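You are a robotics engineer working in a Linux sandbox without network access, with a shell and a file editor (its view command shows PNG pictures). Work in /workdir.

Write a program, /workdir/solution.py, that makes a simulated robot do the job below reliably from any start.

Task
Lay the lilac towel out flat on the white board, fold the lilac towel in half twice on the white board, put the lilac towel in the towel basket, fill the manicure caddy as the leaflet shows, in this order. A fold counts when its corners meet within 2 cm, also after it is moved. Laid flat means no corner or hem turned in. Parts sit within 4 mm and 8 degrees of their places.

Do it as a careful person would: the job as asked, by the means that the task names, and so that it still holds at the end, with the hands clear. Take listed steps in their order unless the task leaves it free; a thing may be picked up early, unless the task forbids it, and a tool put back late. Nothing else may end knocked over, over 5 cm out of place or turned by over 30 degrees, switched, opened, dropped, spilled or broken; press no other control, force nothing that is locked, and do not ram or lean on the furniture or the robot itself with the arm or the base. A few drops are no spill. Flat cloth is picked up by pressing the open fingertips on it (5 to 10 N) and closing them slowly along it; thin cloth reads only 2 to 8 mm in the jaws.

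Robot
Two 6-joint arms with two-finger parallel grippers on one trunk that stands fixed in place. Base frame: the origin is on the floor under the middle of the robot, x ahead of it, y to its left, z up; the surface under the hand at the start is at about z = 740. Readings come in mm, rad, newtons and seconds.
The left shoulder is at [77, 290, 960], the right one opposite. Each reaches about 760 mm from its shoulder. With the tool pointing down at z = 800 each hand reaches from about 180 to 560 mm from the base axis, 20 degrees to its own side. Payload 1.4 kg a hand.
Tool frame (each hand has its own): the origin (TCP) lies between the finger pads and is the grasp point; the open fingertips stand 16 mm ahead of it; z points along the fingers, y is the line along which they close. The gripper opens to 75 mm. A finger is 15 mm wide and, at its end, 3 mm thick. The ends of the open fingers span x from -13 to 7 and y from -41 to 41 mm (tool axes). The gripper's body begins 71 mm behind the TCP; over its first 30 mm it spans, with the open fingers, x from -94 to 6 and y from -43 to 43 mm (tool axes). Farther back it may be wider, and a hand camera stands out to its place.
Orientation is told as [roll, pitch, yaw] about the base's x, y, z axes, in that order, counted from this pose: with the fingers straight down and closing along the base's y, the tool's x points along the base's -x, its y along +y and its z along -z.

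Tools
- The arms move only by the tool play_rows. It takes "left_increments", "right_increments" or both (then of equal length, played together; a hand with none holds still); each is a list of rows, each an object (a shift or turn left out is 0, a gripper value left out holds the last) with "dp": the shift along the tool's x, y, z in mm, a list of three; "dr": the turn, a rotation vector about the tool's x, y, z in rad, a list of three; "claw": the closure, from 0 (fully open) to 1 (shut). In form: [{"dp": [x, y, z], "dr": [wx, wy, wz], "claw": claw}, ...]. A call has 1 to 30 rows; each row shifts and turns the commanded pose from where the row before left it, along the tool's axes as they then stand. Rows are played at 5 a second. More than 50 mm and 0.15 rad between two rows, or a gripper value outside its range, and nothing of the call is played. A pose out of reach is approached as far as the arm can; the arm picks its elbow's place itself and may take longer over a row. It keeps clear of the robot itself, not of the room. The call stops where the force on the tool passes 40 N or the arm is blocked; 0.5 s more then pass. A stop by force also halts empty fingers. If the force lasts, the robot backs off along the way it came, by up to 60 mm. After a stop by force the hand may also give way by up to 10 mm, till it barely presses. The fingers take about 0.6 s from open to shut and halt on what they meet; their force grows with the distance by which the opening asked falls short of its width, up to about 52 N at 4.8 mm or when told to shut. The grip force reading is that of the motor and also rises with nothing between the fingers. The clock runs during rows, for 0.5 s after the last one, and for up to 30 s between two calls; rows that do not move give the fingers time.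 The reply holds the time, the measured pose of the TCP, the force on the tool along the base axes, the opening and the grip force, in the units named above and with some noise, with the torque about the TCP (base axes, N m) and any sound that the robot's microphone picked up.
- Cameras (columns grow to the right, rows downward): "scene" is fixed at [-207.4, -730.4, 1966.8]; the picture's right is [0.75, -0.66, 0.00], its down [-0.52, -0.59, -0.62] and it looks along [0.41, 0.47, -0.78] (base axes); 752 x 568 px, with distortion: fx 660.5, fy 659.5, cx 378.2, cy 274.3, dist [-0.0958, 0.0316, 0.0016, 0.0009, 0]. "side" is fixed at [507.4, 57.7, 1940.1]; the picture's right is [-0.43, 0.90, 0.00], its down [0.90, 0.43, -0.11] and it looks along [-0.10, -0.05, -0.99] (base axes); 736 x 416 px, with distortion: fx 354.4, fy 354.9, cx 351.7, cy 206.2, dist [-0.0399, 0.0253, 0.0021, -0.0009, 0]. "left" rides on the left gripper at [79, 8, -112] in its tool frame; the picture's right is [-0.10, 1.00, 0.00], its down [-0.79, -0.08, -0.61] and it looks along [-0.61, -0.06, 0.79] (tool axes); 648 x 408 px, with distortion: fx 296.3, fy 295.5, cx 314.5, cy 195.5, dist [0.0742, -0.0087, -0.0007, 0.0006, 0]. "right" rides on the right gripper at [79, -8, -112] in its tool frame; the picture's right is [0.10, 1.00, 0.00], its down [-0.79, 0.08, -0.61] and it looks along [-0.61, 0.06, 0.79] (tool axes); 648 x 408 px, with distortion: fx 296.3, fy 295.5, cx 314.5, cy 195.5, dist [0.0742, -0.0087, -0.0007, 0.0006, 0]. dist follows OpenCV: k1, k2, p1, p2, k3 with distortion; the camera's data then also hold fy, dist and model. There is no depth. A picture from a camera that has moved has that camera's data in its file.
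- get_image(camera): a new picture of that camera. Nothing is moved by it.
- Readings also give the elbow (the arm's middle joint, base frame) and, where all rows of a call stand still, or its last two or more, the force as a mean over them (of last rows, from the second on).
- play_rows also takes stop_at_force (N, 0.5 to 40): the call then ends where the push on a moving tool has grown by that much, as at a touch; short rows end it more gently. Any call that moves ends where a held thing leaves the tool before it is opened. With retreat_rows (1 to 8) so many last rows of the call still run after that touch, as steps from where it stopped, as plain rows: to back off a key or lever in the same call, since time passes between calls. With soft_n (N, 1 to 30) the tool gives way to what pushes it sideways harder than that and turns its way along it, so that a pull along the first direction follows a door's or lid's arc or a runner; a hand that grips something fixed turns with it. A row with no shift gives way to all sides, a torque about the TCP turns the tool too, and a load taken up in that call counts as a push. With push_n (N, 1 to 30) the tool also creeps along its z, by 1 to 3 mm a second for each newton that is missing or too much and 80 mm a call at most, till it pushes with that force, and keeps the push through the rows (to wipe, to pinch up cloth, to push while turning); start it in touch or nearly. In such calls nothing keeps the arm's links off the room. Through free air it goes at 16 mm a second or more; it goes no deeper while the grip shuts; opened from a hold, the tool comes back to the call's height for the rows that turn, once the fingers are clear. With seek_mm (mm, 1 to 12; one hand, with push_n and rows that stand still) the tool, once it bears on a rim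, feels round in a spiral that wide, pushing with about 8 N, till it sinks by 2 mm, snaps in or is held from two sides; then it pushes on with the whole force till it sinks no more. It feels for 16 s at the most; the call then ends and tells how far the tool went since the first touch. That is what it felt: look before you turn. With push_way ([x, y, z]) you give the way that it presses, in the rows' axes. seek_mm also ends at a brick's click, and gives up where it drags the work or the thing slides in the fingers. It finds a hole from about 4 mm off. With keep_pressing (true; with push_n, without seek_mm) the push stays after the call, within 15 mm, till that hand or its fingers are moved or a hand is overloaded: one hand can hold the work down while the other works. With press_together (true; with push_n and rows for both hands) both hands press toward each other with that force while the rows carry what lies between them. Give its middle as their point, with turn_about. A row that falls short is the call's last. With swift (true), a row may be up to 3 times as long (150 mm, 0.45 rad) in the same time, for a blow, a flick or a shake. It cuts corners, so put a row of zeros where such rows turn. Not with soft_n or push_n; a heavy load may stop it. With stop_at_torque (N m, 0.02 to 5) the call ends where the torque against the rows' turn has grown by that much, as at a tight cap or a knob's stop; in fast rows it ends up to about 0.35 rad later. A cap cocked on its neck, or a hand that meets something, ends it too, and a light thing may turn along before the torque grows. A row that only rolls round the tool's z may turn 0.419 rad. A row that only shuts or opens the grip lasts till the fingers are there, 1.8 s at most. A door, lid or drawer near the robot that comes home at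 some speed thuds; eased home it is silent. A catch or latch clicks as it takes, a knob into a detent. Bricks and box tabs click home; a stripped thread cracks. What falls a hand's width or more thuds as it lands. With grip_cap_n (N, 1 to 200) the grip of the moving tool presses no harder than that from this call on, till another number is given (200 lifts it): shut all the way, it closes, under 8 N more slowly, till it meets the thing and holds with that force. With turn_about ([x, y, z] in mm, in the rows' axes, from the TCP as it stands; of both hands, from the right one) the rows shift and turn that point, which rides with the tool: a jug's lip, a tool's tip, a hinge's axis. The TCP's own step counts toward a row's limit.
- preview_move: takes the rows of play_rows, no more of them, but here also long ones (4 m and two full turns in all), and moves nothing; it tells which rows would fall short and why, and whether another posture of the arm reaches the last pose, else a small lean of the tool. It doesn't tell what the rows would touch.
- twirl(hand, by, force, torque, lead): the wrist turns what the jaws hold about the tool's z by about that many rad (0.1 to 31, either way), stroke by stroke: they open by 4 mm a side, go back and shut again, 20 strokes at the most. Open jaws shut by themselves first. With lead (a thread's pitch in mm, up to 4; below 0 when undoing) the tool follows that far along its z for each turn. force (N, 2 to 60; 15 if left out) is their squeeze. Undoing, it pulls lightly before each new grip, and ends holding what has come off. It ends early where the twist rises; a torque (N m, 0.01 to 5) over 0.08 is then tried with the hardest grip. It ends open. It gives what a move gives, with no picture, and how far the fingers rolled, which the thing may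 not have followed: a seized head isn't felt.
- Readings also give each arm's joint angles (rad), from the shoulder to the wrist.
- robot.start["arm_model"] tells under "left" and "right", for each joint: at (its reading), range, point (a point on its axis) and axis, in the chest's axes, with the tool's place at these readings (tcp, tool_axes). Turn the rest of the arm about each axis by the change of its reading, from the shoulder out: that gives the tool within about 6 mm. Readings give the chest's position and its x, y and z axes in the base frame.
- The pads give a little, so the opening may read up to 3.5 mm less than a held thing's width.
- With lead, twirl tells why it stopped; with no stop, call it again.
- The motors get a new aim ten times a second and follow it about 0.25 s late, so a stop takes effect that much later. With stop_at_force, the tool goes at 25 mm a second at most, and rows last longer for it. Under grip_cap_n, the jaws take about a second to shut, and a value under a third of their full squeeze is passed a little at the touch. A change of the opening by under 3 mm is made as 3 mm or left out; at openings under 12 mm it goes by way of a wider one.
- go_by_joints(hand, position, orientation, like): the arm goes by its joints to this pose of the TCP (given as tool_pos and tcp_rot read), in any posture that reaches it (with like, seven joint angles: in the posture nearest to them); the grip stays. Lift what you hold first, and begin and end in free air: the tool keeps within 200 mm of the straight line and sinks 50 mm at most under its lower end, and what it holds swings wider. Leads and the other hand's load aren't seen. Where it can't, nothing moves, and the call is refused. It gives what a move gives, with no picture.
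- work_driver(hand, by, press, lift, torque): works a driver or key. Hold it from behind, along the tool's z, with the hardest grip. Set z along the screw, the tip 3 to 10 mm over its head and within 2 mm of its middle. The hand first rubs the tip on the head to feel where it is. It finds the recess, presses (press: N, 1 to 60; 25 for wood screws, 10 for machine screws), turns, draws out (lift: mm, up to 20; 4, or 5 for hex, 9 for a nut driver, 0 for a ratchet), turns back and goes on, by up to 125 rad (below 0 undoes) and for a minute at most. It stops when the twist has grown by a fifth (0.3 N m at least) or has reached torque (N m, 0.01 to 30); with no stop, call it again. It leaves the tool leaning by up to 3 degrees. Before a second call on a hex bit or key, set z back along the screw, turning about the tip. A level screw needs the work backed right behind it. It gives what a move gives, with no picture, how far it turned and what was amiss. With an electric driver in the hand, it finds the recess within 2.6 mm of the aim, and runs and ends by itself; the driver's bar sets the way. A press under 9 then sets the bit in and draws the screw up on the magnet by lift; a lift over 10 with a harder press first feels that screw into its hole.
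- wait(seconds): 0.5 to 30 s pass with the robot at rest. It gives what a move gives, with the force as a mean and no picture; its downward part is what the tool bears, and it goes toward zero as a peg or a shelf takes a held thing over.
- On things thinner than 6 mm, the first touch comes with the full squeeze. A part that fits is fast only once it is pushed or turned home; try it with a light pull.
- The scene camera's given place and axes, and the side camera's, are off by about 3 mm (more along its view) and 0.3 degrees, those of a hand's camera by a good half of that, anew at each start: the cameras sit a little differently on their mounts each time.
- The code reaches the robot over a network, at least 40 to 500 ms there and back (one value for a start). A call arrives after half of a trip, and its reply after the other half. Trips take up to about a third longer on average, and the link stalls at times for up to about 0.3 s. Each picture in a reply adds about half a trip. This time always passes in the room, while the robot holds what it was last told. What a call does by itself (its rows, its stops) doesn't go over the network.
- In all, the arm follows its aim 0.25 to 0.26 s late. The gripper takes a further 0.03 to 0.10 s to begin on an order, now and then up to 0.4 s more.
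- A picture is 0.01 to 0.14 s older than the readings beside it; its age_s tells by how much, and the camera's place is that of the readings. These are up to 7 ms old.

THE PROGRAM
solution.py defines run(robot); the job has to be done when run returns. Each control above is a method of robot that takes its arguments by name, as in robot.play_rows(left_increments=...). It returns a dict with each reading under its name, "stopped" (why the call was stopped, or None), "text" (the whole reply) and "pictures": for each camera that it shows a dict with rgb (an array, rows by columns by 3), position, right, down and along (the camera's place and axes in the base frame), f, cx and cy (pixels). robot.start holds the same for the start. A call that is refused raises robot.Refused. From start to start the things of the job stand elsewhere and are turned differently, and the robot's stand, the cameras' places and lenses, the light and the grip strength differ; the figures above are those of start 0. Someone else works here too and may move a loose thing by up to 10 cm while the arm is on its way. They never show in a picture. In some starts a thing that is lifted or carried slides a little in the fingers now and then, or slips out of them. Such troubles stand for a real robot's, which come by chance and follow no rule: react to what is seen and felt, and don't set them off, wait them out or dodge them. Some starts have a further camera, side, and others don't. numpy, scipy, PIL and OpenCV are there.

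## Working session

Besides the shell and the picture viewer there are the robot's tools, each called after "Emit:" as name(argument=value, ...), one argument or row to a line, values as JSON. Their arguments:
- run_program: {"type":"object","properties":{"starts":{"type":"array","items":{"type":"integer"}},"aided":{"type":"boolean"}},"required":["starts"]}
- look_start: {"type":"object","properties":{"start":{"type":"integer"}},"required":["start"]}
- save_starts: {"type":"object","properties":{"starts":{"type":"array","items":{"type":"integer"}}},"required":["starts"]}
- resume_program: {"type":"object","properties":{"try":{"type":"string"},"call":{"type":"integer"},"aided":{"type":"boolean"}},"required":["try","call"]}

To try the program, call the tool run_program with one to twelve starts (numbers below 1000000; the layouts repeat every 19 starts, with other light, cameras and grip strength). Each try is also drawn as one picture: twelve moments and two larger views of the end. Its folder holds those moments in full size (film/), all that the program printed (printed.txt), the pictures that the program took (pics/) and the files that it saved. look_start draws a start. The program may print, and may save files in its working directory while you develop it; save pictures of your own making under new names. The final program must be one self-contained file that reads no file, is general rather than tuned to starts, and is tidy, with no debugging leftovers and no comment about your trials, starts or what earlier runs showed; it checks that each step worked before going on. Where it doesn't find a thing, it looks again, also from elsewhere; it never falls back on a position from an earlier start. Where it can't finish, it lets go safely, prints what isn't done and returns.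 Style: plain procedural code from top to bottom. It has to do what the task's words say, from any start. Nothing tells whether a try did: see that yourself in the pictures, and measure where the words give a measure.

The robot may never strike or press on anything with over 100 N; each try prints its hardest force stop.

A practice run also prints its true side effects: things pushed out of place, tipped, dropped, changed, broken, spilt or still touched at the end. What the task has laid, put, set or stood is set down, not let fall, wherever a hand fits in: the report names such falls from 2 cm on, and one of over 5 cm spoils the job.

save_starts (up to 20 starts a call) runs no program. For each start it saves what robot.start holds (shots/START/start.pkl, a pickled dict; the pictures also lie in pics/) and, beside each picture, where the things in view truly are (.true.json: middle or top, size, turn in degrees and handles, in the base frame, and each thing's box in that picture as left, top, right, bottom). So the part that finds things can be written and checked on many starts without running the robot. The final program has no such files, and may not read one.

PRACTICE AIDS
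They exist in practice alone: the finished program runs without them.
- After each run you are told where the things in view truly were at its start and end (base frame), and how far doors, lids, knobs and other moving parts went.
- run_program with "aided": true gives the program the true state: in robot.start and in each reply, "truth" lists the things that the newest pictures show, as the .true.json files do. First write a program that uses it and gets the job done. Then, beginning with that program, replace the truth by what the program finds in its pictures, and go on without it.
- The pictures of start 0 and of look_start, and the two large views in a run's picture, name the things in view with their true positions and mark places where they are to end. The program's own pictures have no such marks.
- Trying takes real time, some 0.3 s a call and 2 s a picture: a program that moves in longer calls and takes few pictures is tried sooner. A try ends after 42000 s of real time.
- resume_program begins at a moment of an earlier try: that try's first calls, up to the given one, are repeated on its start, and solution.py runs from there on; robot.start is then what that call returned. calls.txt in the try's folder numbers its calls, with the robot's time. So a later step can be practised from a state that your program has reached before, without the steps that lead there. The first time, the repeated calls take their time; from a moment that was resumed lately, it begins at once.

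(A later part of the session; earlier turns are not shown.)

```bash
cd /workdir; wc -l src/*; cat src/10_head.py src/20_kin.py
```

```text
    28 src/10_head.py
   110 src/20_kin.py
   299 src/30_cam.py
   309 src/40_move.py
   156 src/50_outline.py
   128 src/60_pinch.py
   232 src/62_flatten.py
   193 src/64_fold.py
   224 src/70_caddy.py
   297 src/80_fill.py
    46 src/90_run.py
  2022 total
"""Flatten, fold and put away the lilac towel, then fill the manicure caddy.

Lengths are in mm, angles in rad, places in the base frame. The hand cameras do the seeing. The white
board and the caddy have known shapes, so every picture of them also corrects the arms' readings.
"""
from types import SimpleNamespace

import cv2
import numpy as np
from scipy import ndimage
from scipy.spatial.transform import Rotation

HANDS = ("left", "right")
SIDE = {"left": 1.0, "right": -1.0}
OTHER = {"left": "right", "right": "left"}
UP = np.array([0.0, 0.0, 1.0])

TABLE_Z = 740.0
BOARD_Z = 745.0
BOARD_SIZE = np.array([360.0, 440.0])
SHELF_TOP = 876.0
SHELF_SIZE = np.array([304.0, 900.0])


class GiveUp(Exception):
    """A step cannot be finished."""


# ---------------------------------------------------------------- geometry and the arms' kinematics

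UPPER_ARM, FOREARM, FOREARM_BEND, WRIST_LINK = 264.0, 252.2, 0.2397, 74.0
TOOL_OFFSET = np.array([44.0, 0.0, 166.3])
JOINT_LOW = np.array([-2.5, -1.0, 0.50, -1.45, -1.45, -1.98])
JOINT_HIGH = np.array([2.5, 2.0, 2.90, 1.48, 1.45, 1.98])
JOINT_STIFFNESS = np.array([80.0, 80.0, 80.0, 10.0, 10.0, 10.0])
JOINT_DRAG = np.radians([0.2, 0.85, 0.5, 0.6, 0.4, 0.3])
FINGERTIP = np.array([4.0, 0.0, 16.0])


def unit(v):
    v = np.asarray(v, float)
    return v / (np.linalg.norm(v, axis=-1, keepdims=True) + 1e-12)


def norm(v):
    return np.linalg.norm(v, axis=-1)


def wrap(angle):
    return (angle + np.pi) % (2 * np.pi) - np.pi


def heading(angle):
    return np.stack([np.cos(angle), np.sin(angle)], -1)


def bearing(v):
    return np.arctan2(v[..., 1], v[..., 0])


def at_height(xy, z):
    xy = np.asarray(xy, float)[..., :2]
    return np.concatenate([xy, np.broadcast_to(np.asarray(z, float), xy.shape[:-1])[..., None]], -1)


def turn(axis, angle):
    """Rotation matrices about the x, y or z axis (0, 1, 2)."""
    angle = np.asarray(angle, float)
    i, j = (axis + 1) % 3, (axis + 2) % 3
    m = np.zeros(angle.shape + (3, 3))
    m[..., axis, axis] = 1
    m[..., i, i] = m[..., j, j] = np.cos(angle)
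    m[..., j, i] = np.sin(angle)
    m[..., i, j] = -m[..., j, i]
    return m


def rot_of(vector):
    return cv2.Rodrigues(np.asarray(vector, float))[0]


def vec_of(matrix):
    return Rotation.from_matrix(matrix).as_rotvec()


def tool_axes(yaw, pitch):
    """Fingers down and closing level, leaning forward by pitch, facing the way yaw."""
    return turn(2, yaw) @ turn(1, np.pi - np.asarray(pitch, float))


def arm_base(hand):
    return np.array([60.0, 300.0 * SIDE[hand], 960.0])


def azimuth(hand, place):
    return bearing(np.asarray(place)[..., :2] - arm_base(hand)[:2])


def chain(hand, q):
    """The tool's place and axes, and a point on and the direction of each joint's axis."""
    plane = turn(2, q[0])
    tilt = np.cumsum(q[1:4])
    shoulder = arm_base(hand) + 20.0 * plane[:, 0]
    elbow = shoulder + UPPER_ARM * plane @ turn(1, tilt[0])[:, 2]
    wrist = elbow + FOREARM * plane @ turn(1, tilt[1] - FOREARM_BEND)[:, 2]
    link = plane @ turn(1, tilt[2])
    cross = wrist + WRIST_LINK * link[:, 2]
    axes = link @ turn(0, q[4]) @ turn(2, q[5])
    points = np.array([arm_base(hand), shoulder, elbow, wrist, cross, cross])
    ways = np.array([UP, plane[:, 1], plane[:, 1], plane[:, 1], link[:, 0], axes[:, 2]])
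    return cross + axes @ TOOL_OFFSET, axes, points, ways


def joints_for(hand, place, axes):
    """Joint angles for tool poses; a pose that is too far gives a straight elbow."""
    cross = place - axes @ TOOL_OFFSET - arm_base(hand)
    swing = bearing(cross)
    m = turn(2, -swing) @ axes
    tilt = np.arctan2(m[..., 0, 2], m[..., 2, 2]) % (2 * np.pi)
    out = norm(cross[..., :2]) - 20.0 - WRIST_LINK * np.sin(tilt)
    high = cross[..., 2] - WRIST_LINK * np.cos(tilt)
    bend = np.arccos(np.clip((out ** 2 + high ** 2 - UPPER_ARM ** 2 - FOREARM ** 2) / (2 * UPPER_ARM * FOREARM), -1, 1))
    shoulder = np.arctan2(out, high) - np.arctan2(FOREARM * np.sin(bend), UPPER_ARM + FOREARM * np.cos(bend))
    elbow = bend + FOREARM_BEND
    return np.stack([swing, shoulder, elbow, tilt - shoulder - elbow, -np.arcsin(np.clip(m[..., 1, 2], -1, 1)),
                     np.arctan2(m[..., 1, 0], m[..., 1, 1])], -1)


def joint_room(q):
    """How far the joints are from their ends; below zero is out of reach."""
    return np.minimum(q - JOINT_LOW, JOINT_HIGH - q).min(-1)


def read_pose(reply, hand):
    axes = Rotation.from_euler("xyz", reply[hand + "_tcp_rot"]).as_matrix() @ tool_axes(0.0, 0.0)
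    return np.array(reply[hand + "_tool_pos"], float), axes
```

```bash
cd /workdir; cat src/40_move.py
```

```text
# ---------------------------------------------------------------- room for the hands

BODY_BALLS = np.array([[85, 0, -119, 31], [45, 0, -110, 22], [-44, 0, -166, 45], [-44, 0, -120, 40]]
                      + [[x, y, -88, 24] for x in (-16, -72) for y in (-32, 0, 32)], float)
FINGER_BALLS = np.array([[-3, 1, 6, 9], [-8, 2, -10, 14], [-14, 3, -28, 20], [-8, 12, -56, 17], [-34, 12, -56, 17]], float)


def balls(place, axes, width, fingers=True):
    """Centres and radii of balls that fill the hand at these poses."""
    parts = [BODY_BALLS] + [(FINGER_BALLS + [0, width / 2, 0, 0]) * [1, side, 1, 1] for side in (-1, 1) if fingers]
    parts = np.concatenate(parts)
    return place[..., None, :] + parts[:, :3] @ np.swapaxes(axes, -1, -2), parts[:, 3]


def block(pose, size, top, rim=0.0):
    """An upright prism to keep clear of: a rectangle with a rounded rim about it."""
    return SimpleNamespace(pose=np.asarray(pose, float), size=np.asarray(size, float), top=top, rim=rim)


def gap_to(thing, centres, radii):
    beside = norm(np.maximum(np.abs(local_to(thing.pose, centres)) - thing.size / 2, 0)) - thing.rim
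    above = centres[..., 2] - thing.top
    return (np.hypot(np.maximum(beside, 0), np.maximum(above, 0)) + np.minimum(np.maximum(beside, above), 0) - radii).min(-1)


def round_the_board(st):
    """Blocks for what stands about the board: the robot's shelf, the bottles, the leaflet and, last, the basket."""
    board = pose_of(st, "board")
    far, side = BOARD_SIZE / 2
    return [block([0, 0, 0], SHELF_SIZE, SHELF_TOP + 15, 18)] + [
        block([*placed(board, [x, y, 0])[:2], board[2]], size, top)
        for x, y, size, top in ((0, side + 320, (900, 600), 838), (far + 230, side + 50, (400, 640), 1010),
                                (0, -side - 310, (900, 600), 788))]


def in_the_way(st, hand):
    """The blocks about the board, and one for the other hand while that holds the towel."""
    centres = balls(*pose_now(st, OTHER[hand]), 40.0)[0]
    middle = (centres.min(0) + centres.max(0)) / 2
    other = block([*middle[:2], 0], np.ptp(centres, axis=0)[:2], centres[:, 2].max() + 60, 45)
    return [other] * (OTHER[hand] in st.grips) + round_the_board(st)


def clearance(place, axes, width, things):
    """The smallest gap between the hand and these things, the table and the robot's own stand."""
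    centres, radii = balls(place, axes, width)
    stand = [block([0, 0, 0], SHELF_SIZE, SHELF_TOP), block([0, 0, 0], (0, 0), 2000, 70)]
    stand += [block([*arm_base(hand)[:2], 0], (0, 0), 1040, 70) for hand in HANDS]
    body, body_radii = balls(place, axes, width, fingers=False)
    gaps = [gap_to(thing, centres, radii) for thing in things + stand] + [(body[..., 2] - body_radii).min(-1) - BOARD_Z]
    return np.min(gaps, 0)


def arms_apart(st, poses):
    """The room to spare between the two arms when the hands have these poses."""
    (a, a_radii), (b, b_radii) = [balls(*poses[hand], 40.0) for hand in HANDS]
    joints = [chain(hand, joints_to_read(st, hand, *poses[hand]))[2] for hand in HANDS]
    left, right = [np.linspace(points[1:4], points[2:5], 9).reshape(-1, 3) for points in joints]
    return min((norm(a[:, None] - b) - a_radii[:, None] - b_radii).min() - 15, norm(left[:, None] - right).min() - 150)


def reachable(st, hand, place, axes):
    return joint_room(joints_to_read(st, hand, place, axes))


# ---------------------------------------------------------------- moving the arms

def joints_now(st, hand):
    return joints_for(hand, *read_pose(st.reply, hand))


def pose_now(st, hand):
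    return true_pose(st, hand, joints_now(st, hand))


def claw_for(width):
    return float(np.clip(1 - width / 75.0, 0, 1))


def play(st, aims, widths=None, **options):
    """Play aims in joint space, one a row. widths: for a hand, the openings that it takes along the way."""
    for first in range(0, len(next(iter(aims.values()))), 30):
        rows = {}
        for hand, path in aims.items():
            place, axes = chain(hand, st.aim[hand])[:2]
            rows[hand + "_increments"] = []
            for index in range(first, min(first + 30, len(path))):
                st.aim[hand] = path[index]
                new_place, new_axes = chain(hand, path[index])[:2]
                row = {"dp": (axes.T @ (new_place - place)).tolist(), "dr": vec_of(axes.T @ new_axes).tolist()}
                if hand in (widths or {}):
                    row["claw"] = claw_for(np.broadcast_to(widths[hand], len(path))[index])
                rows[hand + "_increments"].append(row)
                place, axes = new_place, new_axes
        st.reply = st.robot.play_rows(**rows, **options)
        if st.reply["stopped"] or "out of reach" in st.reply["text"]:
            for hand in aims:
                st.aim[hand], st.adrift[hand] = joints_now(st, hand), True
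            return False
    return True


def follow(st, paths, speed=45.0, widths=None, **options):
    """Move along paths in joint space, of equal length; each joint's aim leads it by its drag."""
    aims, effort = {}, 0.0
    for hand, path in paths.items():
        moves = np.diff(np.concatenate([[joints_now(st, hand)], path]), axis=0)
        led = np.clip(path + JOINT_DRAG * np.tanh(moves * len(path) / 0.01), JOINT_LOW - 0.02, JOINT_HIGH + 0.02)
        aims[hand] = np.concatenate([[st.aim[hand]], led])
        places, axes = zip(*[chain(hand, q)[:2] for q in aims[hand]])
        turns = norm(vec_of(np.swapaxes(axes[:-1], 1, 2) @ np.array(axes[1:])))
        effort = np.maximum(effort, np.maximum(norm(np.diff(places, axis=0)) / speed, turns / 0.13))
    done = np.r_[0, np.cumsum(effort + 1e-6)]
    count = int(np.ceil(done[-1] + min(2.5, done[-1]) + 0.5))
    pace = np.minimum(np.minimum((np.arange(count) + 1) / 2, (count - np.arange(count) - 0.5) / 3.5), 1)
    marks = np.cumsum(pace) * done[-1] / pace.sum()
    return play(st, {hand: np.stack([np.interp(marks, done, joint) for joint in path.T], -1)
                     for hand, path in aims.items()}, widths, **options)


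def through(st, hand, poses):
    """A path in joint space on straight lines through true poses, from where the hand is."""
    poses, shares = [pose_now(st, hand)] + list(poses), np.linspace(0, 1, 13)[1:]
    path = []
    for (start, start_axes), (end, end_axes) in zip(poses, poses[1:]):
        first, last = joints_to_read(st, hand, start, start_axes), joints_to_read(st, hand, end, end_axes)
        swing = vec_of(start_axes.T @ end_axes)
        for share in shares:
            axes = start_axes @ rot_of(share * swing) if norm(swing) < 0.5 else true_pose(st, hand, first + share * (last - first))[1]
            path.append(joints_to_read(st, hand, start + share * (end - start), axes))
    return np.clip(path, JOINT_LOW, JOINT_HIGH)


def go(st, poses, speed=30.0, widths=None, **options):
    """Take hands on straight lines through their lists of poses."""
    return follow(st, {hand: through(st, hand, way) for hand, way in poses.items()}, speed, widths, **options)


def swing_to(st, goals, things, widths=None, speed=45.0):
    """Take hands to poses by their joints, by a higher way where the direct one passes too near these things."""
    paths = {}
    for hand, (place, axes) in goals.items():
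        start, end = joints_now(st, hand), np.clip(joints_to_read(st, hand, place, axes), JOINT_LOW, JOINT_HIGH)
        best = (-np.inf, None)
        for rise in (0.0, 0.15, 0.3, 0.5, 0.7):
            shares = np.linspace(0, 1, 25)[1:, None]
            arch = np.minimum(1.6 * np.sin(np.pi * shares), 1) * rise * np.array([0, -1, 0.25, 0.4, 0, 0])
            path = np.clip(start + shares * (end - start) + arch, JOINT_LOW, JOINT_HIGH)
            places, turned = map(np.array, zip(*[true_pose(st, hand, q) for q in path]))
            gaps = np.minimum(clearance(places, turned, 75.0, things), places[:, 2] - 790)
            spare = min((gaps - np.minimum(25, np.linspace(gaps[0], gaps[-1], len(gaps)) - 3)).min(), 0)
            best = max(best, (spare, path), key=lambda item: item[0])
        paths[hand] = best[1]
    arrived = follow(st, paths, speed, widths)
    for hand in goals:
        if arrived and st.adrift[hand]:
            anchor(st, hand)
    return arrived


def anchor(st, hand):
    """After a stop the commanded pose is only roughly known: set it anew."""
    place, axes = chain(hand, st.aim[hand])[:2]
    angles = Rotation.from_matrix(axes @ tool_axes(0.0, 0.0).T).as_euler("xyz")
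    try:
        st.reply = st.robot.go_by_joints(hand=hand, position=place.tolist(), orientation=angles.tolist(),
                                         like=st.reply[hand + "_joint angles"])
        st.adrift[hand] = bool(st.reply["stopped"])
    except st.robot.Refused:
        pass


def settle(st, goals, within=2.0, tries=3):
    """Close in on true poses, joint by joint, against the joints' drag."""
    for _ in range(tries):
        aims = {}
        for hand, (place, axes) in goals.items():
            now, now_axes = pose_now(st, hand)
            if norm(now - place) > within or norm(vec_of(now_axes.T @ axes)) > 0.01 * within:
                q, wanted = joints_now(st, hand), joints_to_read(st, hand, place, axes)
                way = np.sign(wanted - q) * (np.abs(wanted - q) > 0.0008 * within)
                lead = np.clip(way * (st.aim[hand] - q), 0.6 * JOINT_DRAG, 1.6 * JOINT_DRAG)
                aims[hand] = np.clip(q + 0.8 * (wanted - q) + way * lead, JOINT_LOW - 0.03, JOINT_HIGH + 0.03)
        if not aims:
            return True
        shift_aims(st, aims)
    return all(norm(pose_now(st, hand)[0] - place) <= within for hand, (place, _) in goals.items())


def shift_aims(st, aims, widths=None, rows=3):
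    """Bring the aims straight to these joint angles."""
    rows = max(rows, *[int(np.abs(aim - st.aim[hand]).sum() / 0.09) + 1 for hand, aim in aims.items()])
    return play(st, {hand: np.linspace(st.aim[hand], aim, rows + 1)[1:] for hand, aim in aims.items()}, widths)


def tip_pose(tip, axes):
    return tip - axes @ FINGERTIP, axes


def tip_now(st, hand):
    place, axes = pose_now(st, hand)
    return place + axes @ FINGERTIP


def least_costly(st, hand, tip, axes, cost, things, width, room=0.05):
    """Of these axes, the least costly with which the fingertips get to tip: (cost, pose), or (inf, None)."""
    place = tip - axes @ FINGERTIP
    q = joints_to_read(st, hand, place, axes)
    cost = np.where(joint_room(q) > room, cost + np.maximum(0.85 - q[:, 2], 0), np.inf)
    fit = np.isfinite(cost)
    cost[fit] += np.where(clearance(place[fit], axes[fit], width, things) > 5, 0, np.inf)
    best = cost.argmin()
    return cost[best], (place[best], axes[best]) if np.isfinite(cost[best]) else None


def leaning(st, hand, tip, axes, things, width=5.0):
    """The pose nearest to these axes that has the fingertips at tip, or as near to it as the arm reaches."""
    spin, lean = [grid.ravel() for grid in np.meshgrid(np.arange(-12, 13) * 0.15, np.arange(-10, 29) * 0.05)]
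    facing = turn(2, azimuth(hand, tip))
    choices = facing @ turn(1, -lean) @ facing.T @ turn(2, spin) @ axes
    easy = arm_base(hand) + 400 * turn(2, azimuth(hand, pose_of(st, "board")))[:, 0]
    for share in np.linspace(0, 1, 21):
        pose = least_costly(st, hand, tip + share * (easy - tip) * [1, 1, 0], choices, np.abs(lean) + 1.5 * np.abs(spin), things, width)[1]
        if pose is not None:
            return pose
    raise GiveUp("the arm does not get there")


def pressing(hand, q, force):
    """The aim at which an arm that is held at q pushes with this force at its fingertips."""
    place, axes, points, ways = chain(hand, q)
    torques = np.cross(ways, place + axes @ FINGERTIP - points) @ force / 1000
    return q + torques / JOINT_STIFFNESS + 0.6 * JOINT_DRAG * np.tanh(torques / JOINT_STIFFNESS / JOINT_DRAG)


def set_jaws(st, widths, rows=1):
    """Open or shut the fingers, evenly over so many rows."""
    steps = {hand: np.linspace(st.reply[hand + "_grip_width"], width, rows + 1)[1:] for hand, width in widths.items()}
    tremble = np.array([0, 0, 0, 0, 0, 1e-3]) * ((rows - 1 - np.arange(rows)) % 2)[:, None]
    play(st, {hand: st.aim[hand] + tremble for hand in widths}, steps)


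def park(st, hands):
    """Hands high and to the side, out of each other's way and of the cameras'."""
    spots = {hand: (np.array([290.0, 330.0 * SIDE[hand], 990.0]), tool_axes(0.0, 0.25)) for hand in hands}
    spots = {hand: spot for hand, spot in spots.items() if norm(pose_now(st, hand)[0] - spot[0]) > 40}
    if spots:
        swing_to(st, spots, round_the_board(st))


def viewpoint(st, hand, points, things, distance=420.0, unlike=(), width=0.0):
    """A pose from which this hand's camera sees the points well: steeply, from about that distance."""
    random = np.random.default_rng(0)
    count, middle, own = 30000, points.mean(0), st.camera[hand]
    margin = cv2.erode(finger_mask(st, hand, width), np.ones((25, 25), np.uint8), borderValue=0)
    sight = unit(np.c_[random.normal(0, 0.6, (count, 2)), np.ones(count)])
    tried = np.c_[middle + sight * distance * random.uniform(0.7, 1.5, (count, 1)), random.uniform(-0.3, 0.9, count),
                  random.normal(0, 0.35, count), random.uniform(-1.8, 1.8, count)]
    for spread in (1.0, 1.0, 0.5, 0.0):
        camera = tried[:, :3]
        axes = tool_axes(azimuth(hand, camera), tried[:, 3]) @ turn(0, tried[:, 4]) @ turn(2, tried[:, 5])
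        place = camera - axes @ own.place
        q = joints_to_read(st, hand, place, axes)
        fit = (joint_room(q) > 0.08) & (q[:, 2] > 0.8) & (place[:, 2] > 850)
        fit[fit] = clearance(place[fit], axes[fit], width, things) > 30
        if not fit.any():
            raise GiveUp("no pose to look from")
        place, axes, camera, q, tried = place[fit], axes[fit], camera[fit], q[fit], tried[fit]
        local, away = (points - place[:, None]) @ axes, camera[:, None] - points
        seen = sample(margin, project(own, local)) * ((local - own.place) @ own.axes[:, 2] > 50)
        seen *= past_shelf(camera[:, None], points)
        score = (4 * seen.mean(1) - np.arccos(unit(away)[..., 2]).mean(1)
                 - np.abs(np.log(norm(away).mean(1) / distance)) - 0.1 * norm(q - joints_now(st, hand)))
        for other in unlike:
            score -= 2.0 * np.exp(-(norm(unit(camera - middle) - unit(other - middle)) / 0.3) ** 2)
        best = tried[np.argsort(-score)[:40]]
        tried = np.repeat(best, 50, 0)
        tried = np.r_[best, tried + spread * random.normal(size=tried.shape) * [30, 30, 30, 0.1, 0.1, 0.2]]
    return place[score.argmax()], axes[score.argmax()]


def board_points(st):
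    return placed(pose_of(st, "board"), level_grid((-200, -240), (201, 241), 80, BOARD_Z).reshape(-1, 3))


def look_over(st, hand, points, views=(), distance=420.0):
    """Take the hand to where it sees these points, from a side that these views have not taken, and look."""
    things = in_the_way(st, hand)
    swing_to(st, {hand: viewpoint(st, hand, points, things, distance, [view.place for view in views])}, things, {hand: 0.0})
    return look_at_board(st, hand)


def locate_board(st, views):
    """Find the board in these views, else in new ones of the table ahead."""
    for hand, ahead in (("left", 400.0), ("right", 400.0), ("left", 540.0), ("right", 540.0), (None, None)):
        if find_board(st, views):
            fitted = [register(st, seat_camera(st, view), "board", board_edges, (28, 12, 5, 3), 40)
                      for view in views if view.name in HANDS]
            if any(fitted) or hand is None:
                return
        else:
            set_pose(st, "board", (ahead or 0.0, 0.0, 0.0), 100.0)
        if hand:
            park(st, HANDS)
            things = round_the_board(st)
            views = views + [look(st, "scene")]
            swing_to(st, {hand: viewpoint(st, hand, board_points(st), things)}, things, {hand: 0.0})
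            views.append(look(st, hand))
    raise GiveUp("the white board is not to be seen")
```

```bash
cd /workdir; cat src/62_flatten.py
```

```text
# ---------------------------------------------------------------- laying the towel out flat
#
# Held by the two corners of one hem, the towel hangs open and can be laid down flat. Where no such two corners
# show, one hand draws the towel out over the board: its last end is a corner, and so is the one across from that.

def flat_place(st):
    """Where the middle of the flat towel belongs, in the board's axes: on the board, and clear of the robot's shelf."""
    board = pose_of(st, "board")
    return np.array([max(395.0 - board[0], -23.0), np.clip(30 - board[1], 0, 15)])


def rated_corners(st, towel):
    """The outline's corners, each with the chance that it is one of the towel's own."""
    corners = towel_corners(towel)
    for corner in corners:
        hinted = [sure for place, sure in st.hints if norm(corner.place - place) < 40 and corner.opening < 2.0]
        corner.sure = max(corner.like, 0.12 * np.exp(-corner.opening), *hinted)
        corner.luck = np.exp(st.random.normal(0, 0.03 * st.rounds))
    return corners


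def plan_corner(st, hand, corner, toward):
    """The best pinch at a corner for a pull toward this way, or None.

    Of the cloth in the fingers, lead is to face the other hand, or crease if the towel is laid on its other face.
    """
    hem, other = corner.sides[np.argsort(-corner.sides @ toward)]
    by_hem = hem @ toward > corner.inward @ toward
    options = [(0.2, corner.place, corner.inward, CORNER_DEPTH)]
    if by_hem and corner.like > 0.3:
        options.append((0.0, corner.place + HEM_INSET * hem, square_to(hem, other), HEM_DEPTH))
    grips = []
    for cost, edge, inward, depth in options:
        lead, crease = (hem, square_to(inward, hem - other)) if by_hem else (inward, inward)
        grip = plan_pinch(st, hand, edge, inward, depth, corner.place if corner.like > 0.5 else None, facing=crease * by_hem)
        if grip is not None:
            grip.cost, grip.sure, grip.lead, grip.crease = grip.cost + cost, corner.sure, lead, crease
            grips.append(grip)
    return min(grips, key=lambda grip: grip.cost, default=None)


def plan_pair(st, left, right):
    """Pinches for both hands at these corners, or None."""
    way = right.place - left.place
    grips = {"left": plan_corner(st, "left", left, way), "right": plan_corner(st, "right", right, -way)}
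    if None in grips.values() or way[1] > -0.25 * norm(way):
        return None
    return grips if arms_apart(st, {hand: pinch_pose(grip, 20) for hand, grip in grips.items()}) > 15 else None


def span_worth(span):
    """What two corners this far apart are worth: most those of a long hem, least those of a diagonal."""
    return np.interp(span, (190, 240, 290, 320, 385, 400), (0.0, 0.65, 0.65, 1.0, 1.0, 0.3))


def bare_hem(edge, a, b):
    """How like a straight hem, with nothing lying across it, the outline is between two of its corners."""
    first, last = sorted(norm(edge - place).argmin() for place in (a, b))
    part = min(edge[first:last + 1], np.r_[edge[last:], edge[:first + 1]], key=len)
    bulge = cross(part - part[0], unit(part[-1] - part[0]))
    return np.exp(-(max(bulge.max() - 12, 0) / 10) ** 2 - (max(-bulge.min() - 15, 0) / 30) ** 2)


def best_pair(st, towel, corners):
    """Pinches for both hands at the likely ends of a hem, or None."""
    best, edge = (0.15, None), outline(towel)[0]
    for left in corners:
        for right in corners:
            span = norm(right.place - left.place)
            if not 190 < span < 390:
                continue
            bare, chance = bare_hem(edge, left.place, right.place), left.sure * right.sure
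            odds = 1 + 6 * bare * np.exp(-(min(abs(span - TOWEL_SHORT + 8), abs(span - TOWEL_LONG + 8)) / 20) ** 2)
            worth = chance * odds / (1 + chance * (odds - 1)) * span_worth(span) * (0.15 + 0.85 * bare)
            worth *= (0.6 + 0.2 * (left.like + right.like)) * left.luck * right.luck
            grips = plan_pair(st, left, right) if worth > best[0] else None
            if grips is not None:
                best = max(best, (worth * np.exp(-0.2 * sum(grip.cost for grip in grips.values())), grips), key=lambda item: item[0])
    return best[1]


def best_turn(st, towel, corners):
    """For an open towel that lies crosswise: pinches at the ends of a diagonal and the angle to turn it by; or None."""
    box = cv2.boxPoints(cv2.minAreaRect(outline(towel)[0].astype(np.float32)))
    length = max(box[1] - box[0], box[2] - box[1], key=norm)
    angle = wrap(2 * (pose_of(st, "board")[2] + np.pi / 2 - bearing(length))) / 2
    if towel.area < 0.85 * TOWEL_LONG * TOWEL_SHORT or abs(angle) < 0.9:
        return None
    pairs = [plan_pair(st, left, right) for left in corners for right in corners if norm(left.place - right.place) > 415]
    grips = min(filter(None, pairs), key=lambda pair: sum(grip.cost - grip.sure for grip in pair.values()), default=None)
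    if grips is None:
        return None
    return grips, angle % np.pi - np.pi * (grips["left"].edge[0] < grips["right"].edge[0])


def best_single(st, towel, corners, anywhere):
    """A pinch for one hand at the likeliest corner or, if asked for or where none is in reach, anywhere on the towel."""
    options = [(corner.sure * corner.luck, hand, plan_corner(st, hand, corner, corner.inward)) for corner in corners for hand in HANDS]
    inside = towel.grid[ndimage.binary_erosion(towel.mask, iterations=12)]
    for spot in st.random.permutation(inside)[:6]:
        for hand in HANDS:
            inward = heading(azimuth(hand, spot) + np.pi / 2)
            grip = plan_pinch(st, hand, spot - 20 * inward, inward, CORNER_DEPTH)
            if grip is not None:
                grip.sure = 0.0
            options.append((10.0 if anywhere else 0.005, hand, grip))
    options = [(worth * np.exp(-0.5 * grip.cost + 0.15 * SIDE[hand]), {hand: grip}) for worth, hand, grip in options if grip is not None]
    if not options:
        raise GiveUp("the towel is out of reach")
    return max(options, key=lambda item: item[0])[1]


def turned(grip, way, to):
    """The pinch's axes, turned about the upright so that this way of the cloth in it points that way."""
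    return turn(2, bearing(to) - bearing(way)) @ grip.axes


def draw_out(st, hand):
    """Let the towel hang from one hand, then trail it over the board to that hand's side, keeping hold."""
    grip, board = st.grips[hand], pose_of(st, "board")
    begin = np.array([np.clip(board[0] - 110, 280, 350), board[1] - (190 if hand == "left" else -150)])
    end = np.array([np.clip(board[0] + 130, 520, 610), board[1] + 190 * SIDE[hand]])
    axes, tip = turned(grip, grip.inward, begin - end), tip_now(st, hand)
    grip.lead = grip.crease = grip.inward
    park(st, [OTHER[hand]])
    over = at_height((tip[:2] + board[:2]) / 2, max(tip[2], 1000))
    if not carry(st, {hand: [(over, pose_now(st, hand)[1]), (at_height(begin, 1190), axes)]}, 35):
        return False
    way = [(at_height(begin + share * (end - begin), z), axes) for share, z in ((0.12, 1130), (0.5, 980), (0.85, 860), (1, 815))]
    return carry(st, {hand: way}, 25)


def second_corner(st, hand):
    """With the towel drawn out by the other hand: a pinch for this one at another corner, or None."""
    held, points = tip_now(st, OTHER[hand])[:2], board_points(st)
    towel = towel_map(st, look_over(st, hand, points[norm(points[:, :2] - held) > 170]))
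    edge = outline(towel)[0]
    st.hints = [(edge[norm(edge - held).argmax()], 0.45)] if len(edge) else []
    if st.grips[OTHER[hand]].sure < 0.3:
        return None
    best = (0.05, None)
    for corner in rated_corners(st, towel):
        way = held - corner.place
        worth = corner.sure * corner.luck * span_worth(norm(way) + 45)
        grip = plan_corner(st, hand, corner, way) if worth > best[0] and norm(way) > 190 else None
        if grip is not None and arms_apart(st, {hand: pinch_pose(grip, 20), OTHER[hand]: pose_now(st, OTHER[hand])}) > 15:
            best = max(best, (worth * np.exp(-0.3 * grip.cost), grip), key=lambda item: item[0])
    return best[1]


def spread_out(st):
    """Lift the towel by both hands, pull its hem straight and lay it down from the board's near end to its far end."""
    grips, board = dict(st.grips), pose_of(st, "board")
    tips = {hand: tip_now(st, hand) for hand in HANDS}
    way, middle = (tips["left"] - tips["right"])[:2], (tips["left"] + tips["right"])[:2] / 2
    axes = {hand: turned(grip, grip.lead if SIDE[hand] * cross(grip.lead, grip.inward) < 0 else grip.crease,
                         -SIDE[hand] * heading(board[2] + np.pi / 2)) for hand, grip in grips.items()}
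    ahead, aside = flat_place(st)

    def ways(half, *spots):
        return {hand: [(placed(board, [x, aside + SIDE[hand] * half, z]), axes[hand]) for x, z in spots] for hand in HANDS}

    half, hang = np.clip(norm(way) / 2 - 15, 95, 145), np.clip(430.0 - board[0], -60, 60)
    swing, centre = wrap(board[2] + np.pi / 2 - bearing(way)), placed(board, [hang, aside, 0])[:2]
    lift = {hand: [(at_height(middle + share * (centre - middle) + SIDE[hand] * reach * heading(bearing(way) + share * swing), z),
                    axes[hand] if share > 0.6 else turn(2, share * swing) @ pose_now(st, hand)[1])
                   for share, reach, z in ((0, norm(way) / 2 - 10, 880), (0.35, half, 1000), (0.7, half, 1060), (1, half, 1080))] for hand in HANDS}
    if not carry(st, lift, 30):
        return False
    for half in np.arange(half + 15, 240, 12.5):
        if not carry(st, ways(half, (hang, 1080)), 10):
            return False
        span = norm(tip_now(st, "left") - tip_now(st, "right"))
        if 2 * half - span > 14:
            break
    length, end = TOWEL_SHORT - 30, ahead + TOWEL_SHORT / 2 - 30
    if span < 285:
        length, end, aside = TOWEL_LONG - 30, min(end + 92, 668 - board[0]), np.clip(-board[1], -50, 50)
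    spots = [(end - back, BOARD_Z + up) for back, up in ((length + 25, length + 60), (length + 12, length + 10),
                                                         (0.65 * length, 0.69 * length), (0.22 * length, 0.26 * length), (0, 10))]
    if not carry(st, ways(span / 2 + 2, spots[0]), 25) or not carry(st, ways(span / 2 + 2, *spots[1:]), 20):
        return False
    sure, beyond = (0.85, (0, 28)) if span > 365 else (0.55, (20, 20))
    st.hints = [(tip_now(st, hand)[:2] + turn(2, board[2])[:2, :2] @ (beyond[0], SIDE[hand] * beyond[1]), sure) for hand in HANDS]
    return True


def turn_round(st, angle):
    """Slide the open towel round on the board by the ends of its diagonal, and to its place."""
    grips = dict(st.grips)
    middle = (grips["left"].tip + grips["right"].tip) / 2
    shift = placed(pose_of(st, "board"), [*flat_place(st), BOARD_Z]) - at_height(middle, BOARD_Z)
    carry(st, {hand: [(at_height(middle + share * shift + 1.01 * turn(2, share * angle) @ (grip.tip - middle), BOARD_Z + 14),
                       turn(2, share * angle) @ grip.axes) for share in np.linspace(0, 1, 9)] for hand, grip in grips.items()}, 16)
    st.hints = [(tip_now(st, hand)[:2] + 28 * unit(tip_now(st, hand) - middle - shift)[:2], 0.55) for hand in HANDS]


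def open_up(st, towel):
    """One round of opening the towel; it ends with the hands empty. Rounds that gain nothing lead to a fresh start."""
    st.rounds += 1
    st.stale, st.widest = (st.stale + 1) * (towel.area < st.widest + 3000), max(st.widest, towel.area)
    corners = rated_corners(st, towel)
    grips, angle = best_turn(st, towel, corners) or (best_pair(st, towel, corners), None)
    if grips is None or st.stale > 3:
        grips, angle = best_single(st, towel, corners, st.rounds % 8 == 0), None
        st.widest = 0.0
    if not pinch(st, grips):
        lay_back(st)
    elif angle is not None:
        turn_round(st, angle)
    else:
        for _ in range(3):
            if len(st.grips) == 1:
                hand = next(iter(st.grips))
                second = draw_out(st, hand) and second_corner(st, OTHER[hand])
                if not second or not pinch(st, {OTHER[hand]: second}):
                    break
            if len(st.grips) < 2 or spread_out(st) or len(st.grips) == 2:
                break
    set_down(st)


def set_down(st):
    """Lower the hands that hold the towel to the board, let go, and take all hands up."""
    low = {hand: [(at_height(tip_now(st, hand), BOARD_Z + 20), pose_now(st, hand)[1])] for hand in st.grips if tip_now(st, hand)[2] > BOARD_Z + 30}
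    if low:
        carry(st, low, 20)
    hands = [hand for hand in HANDS if hand in st.grips or tip_now(st, hand)[2] < 800]
    if hands:
        let_go(st, hands)
```

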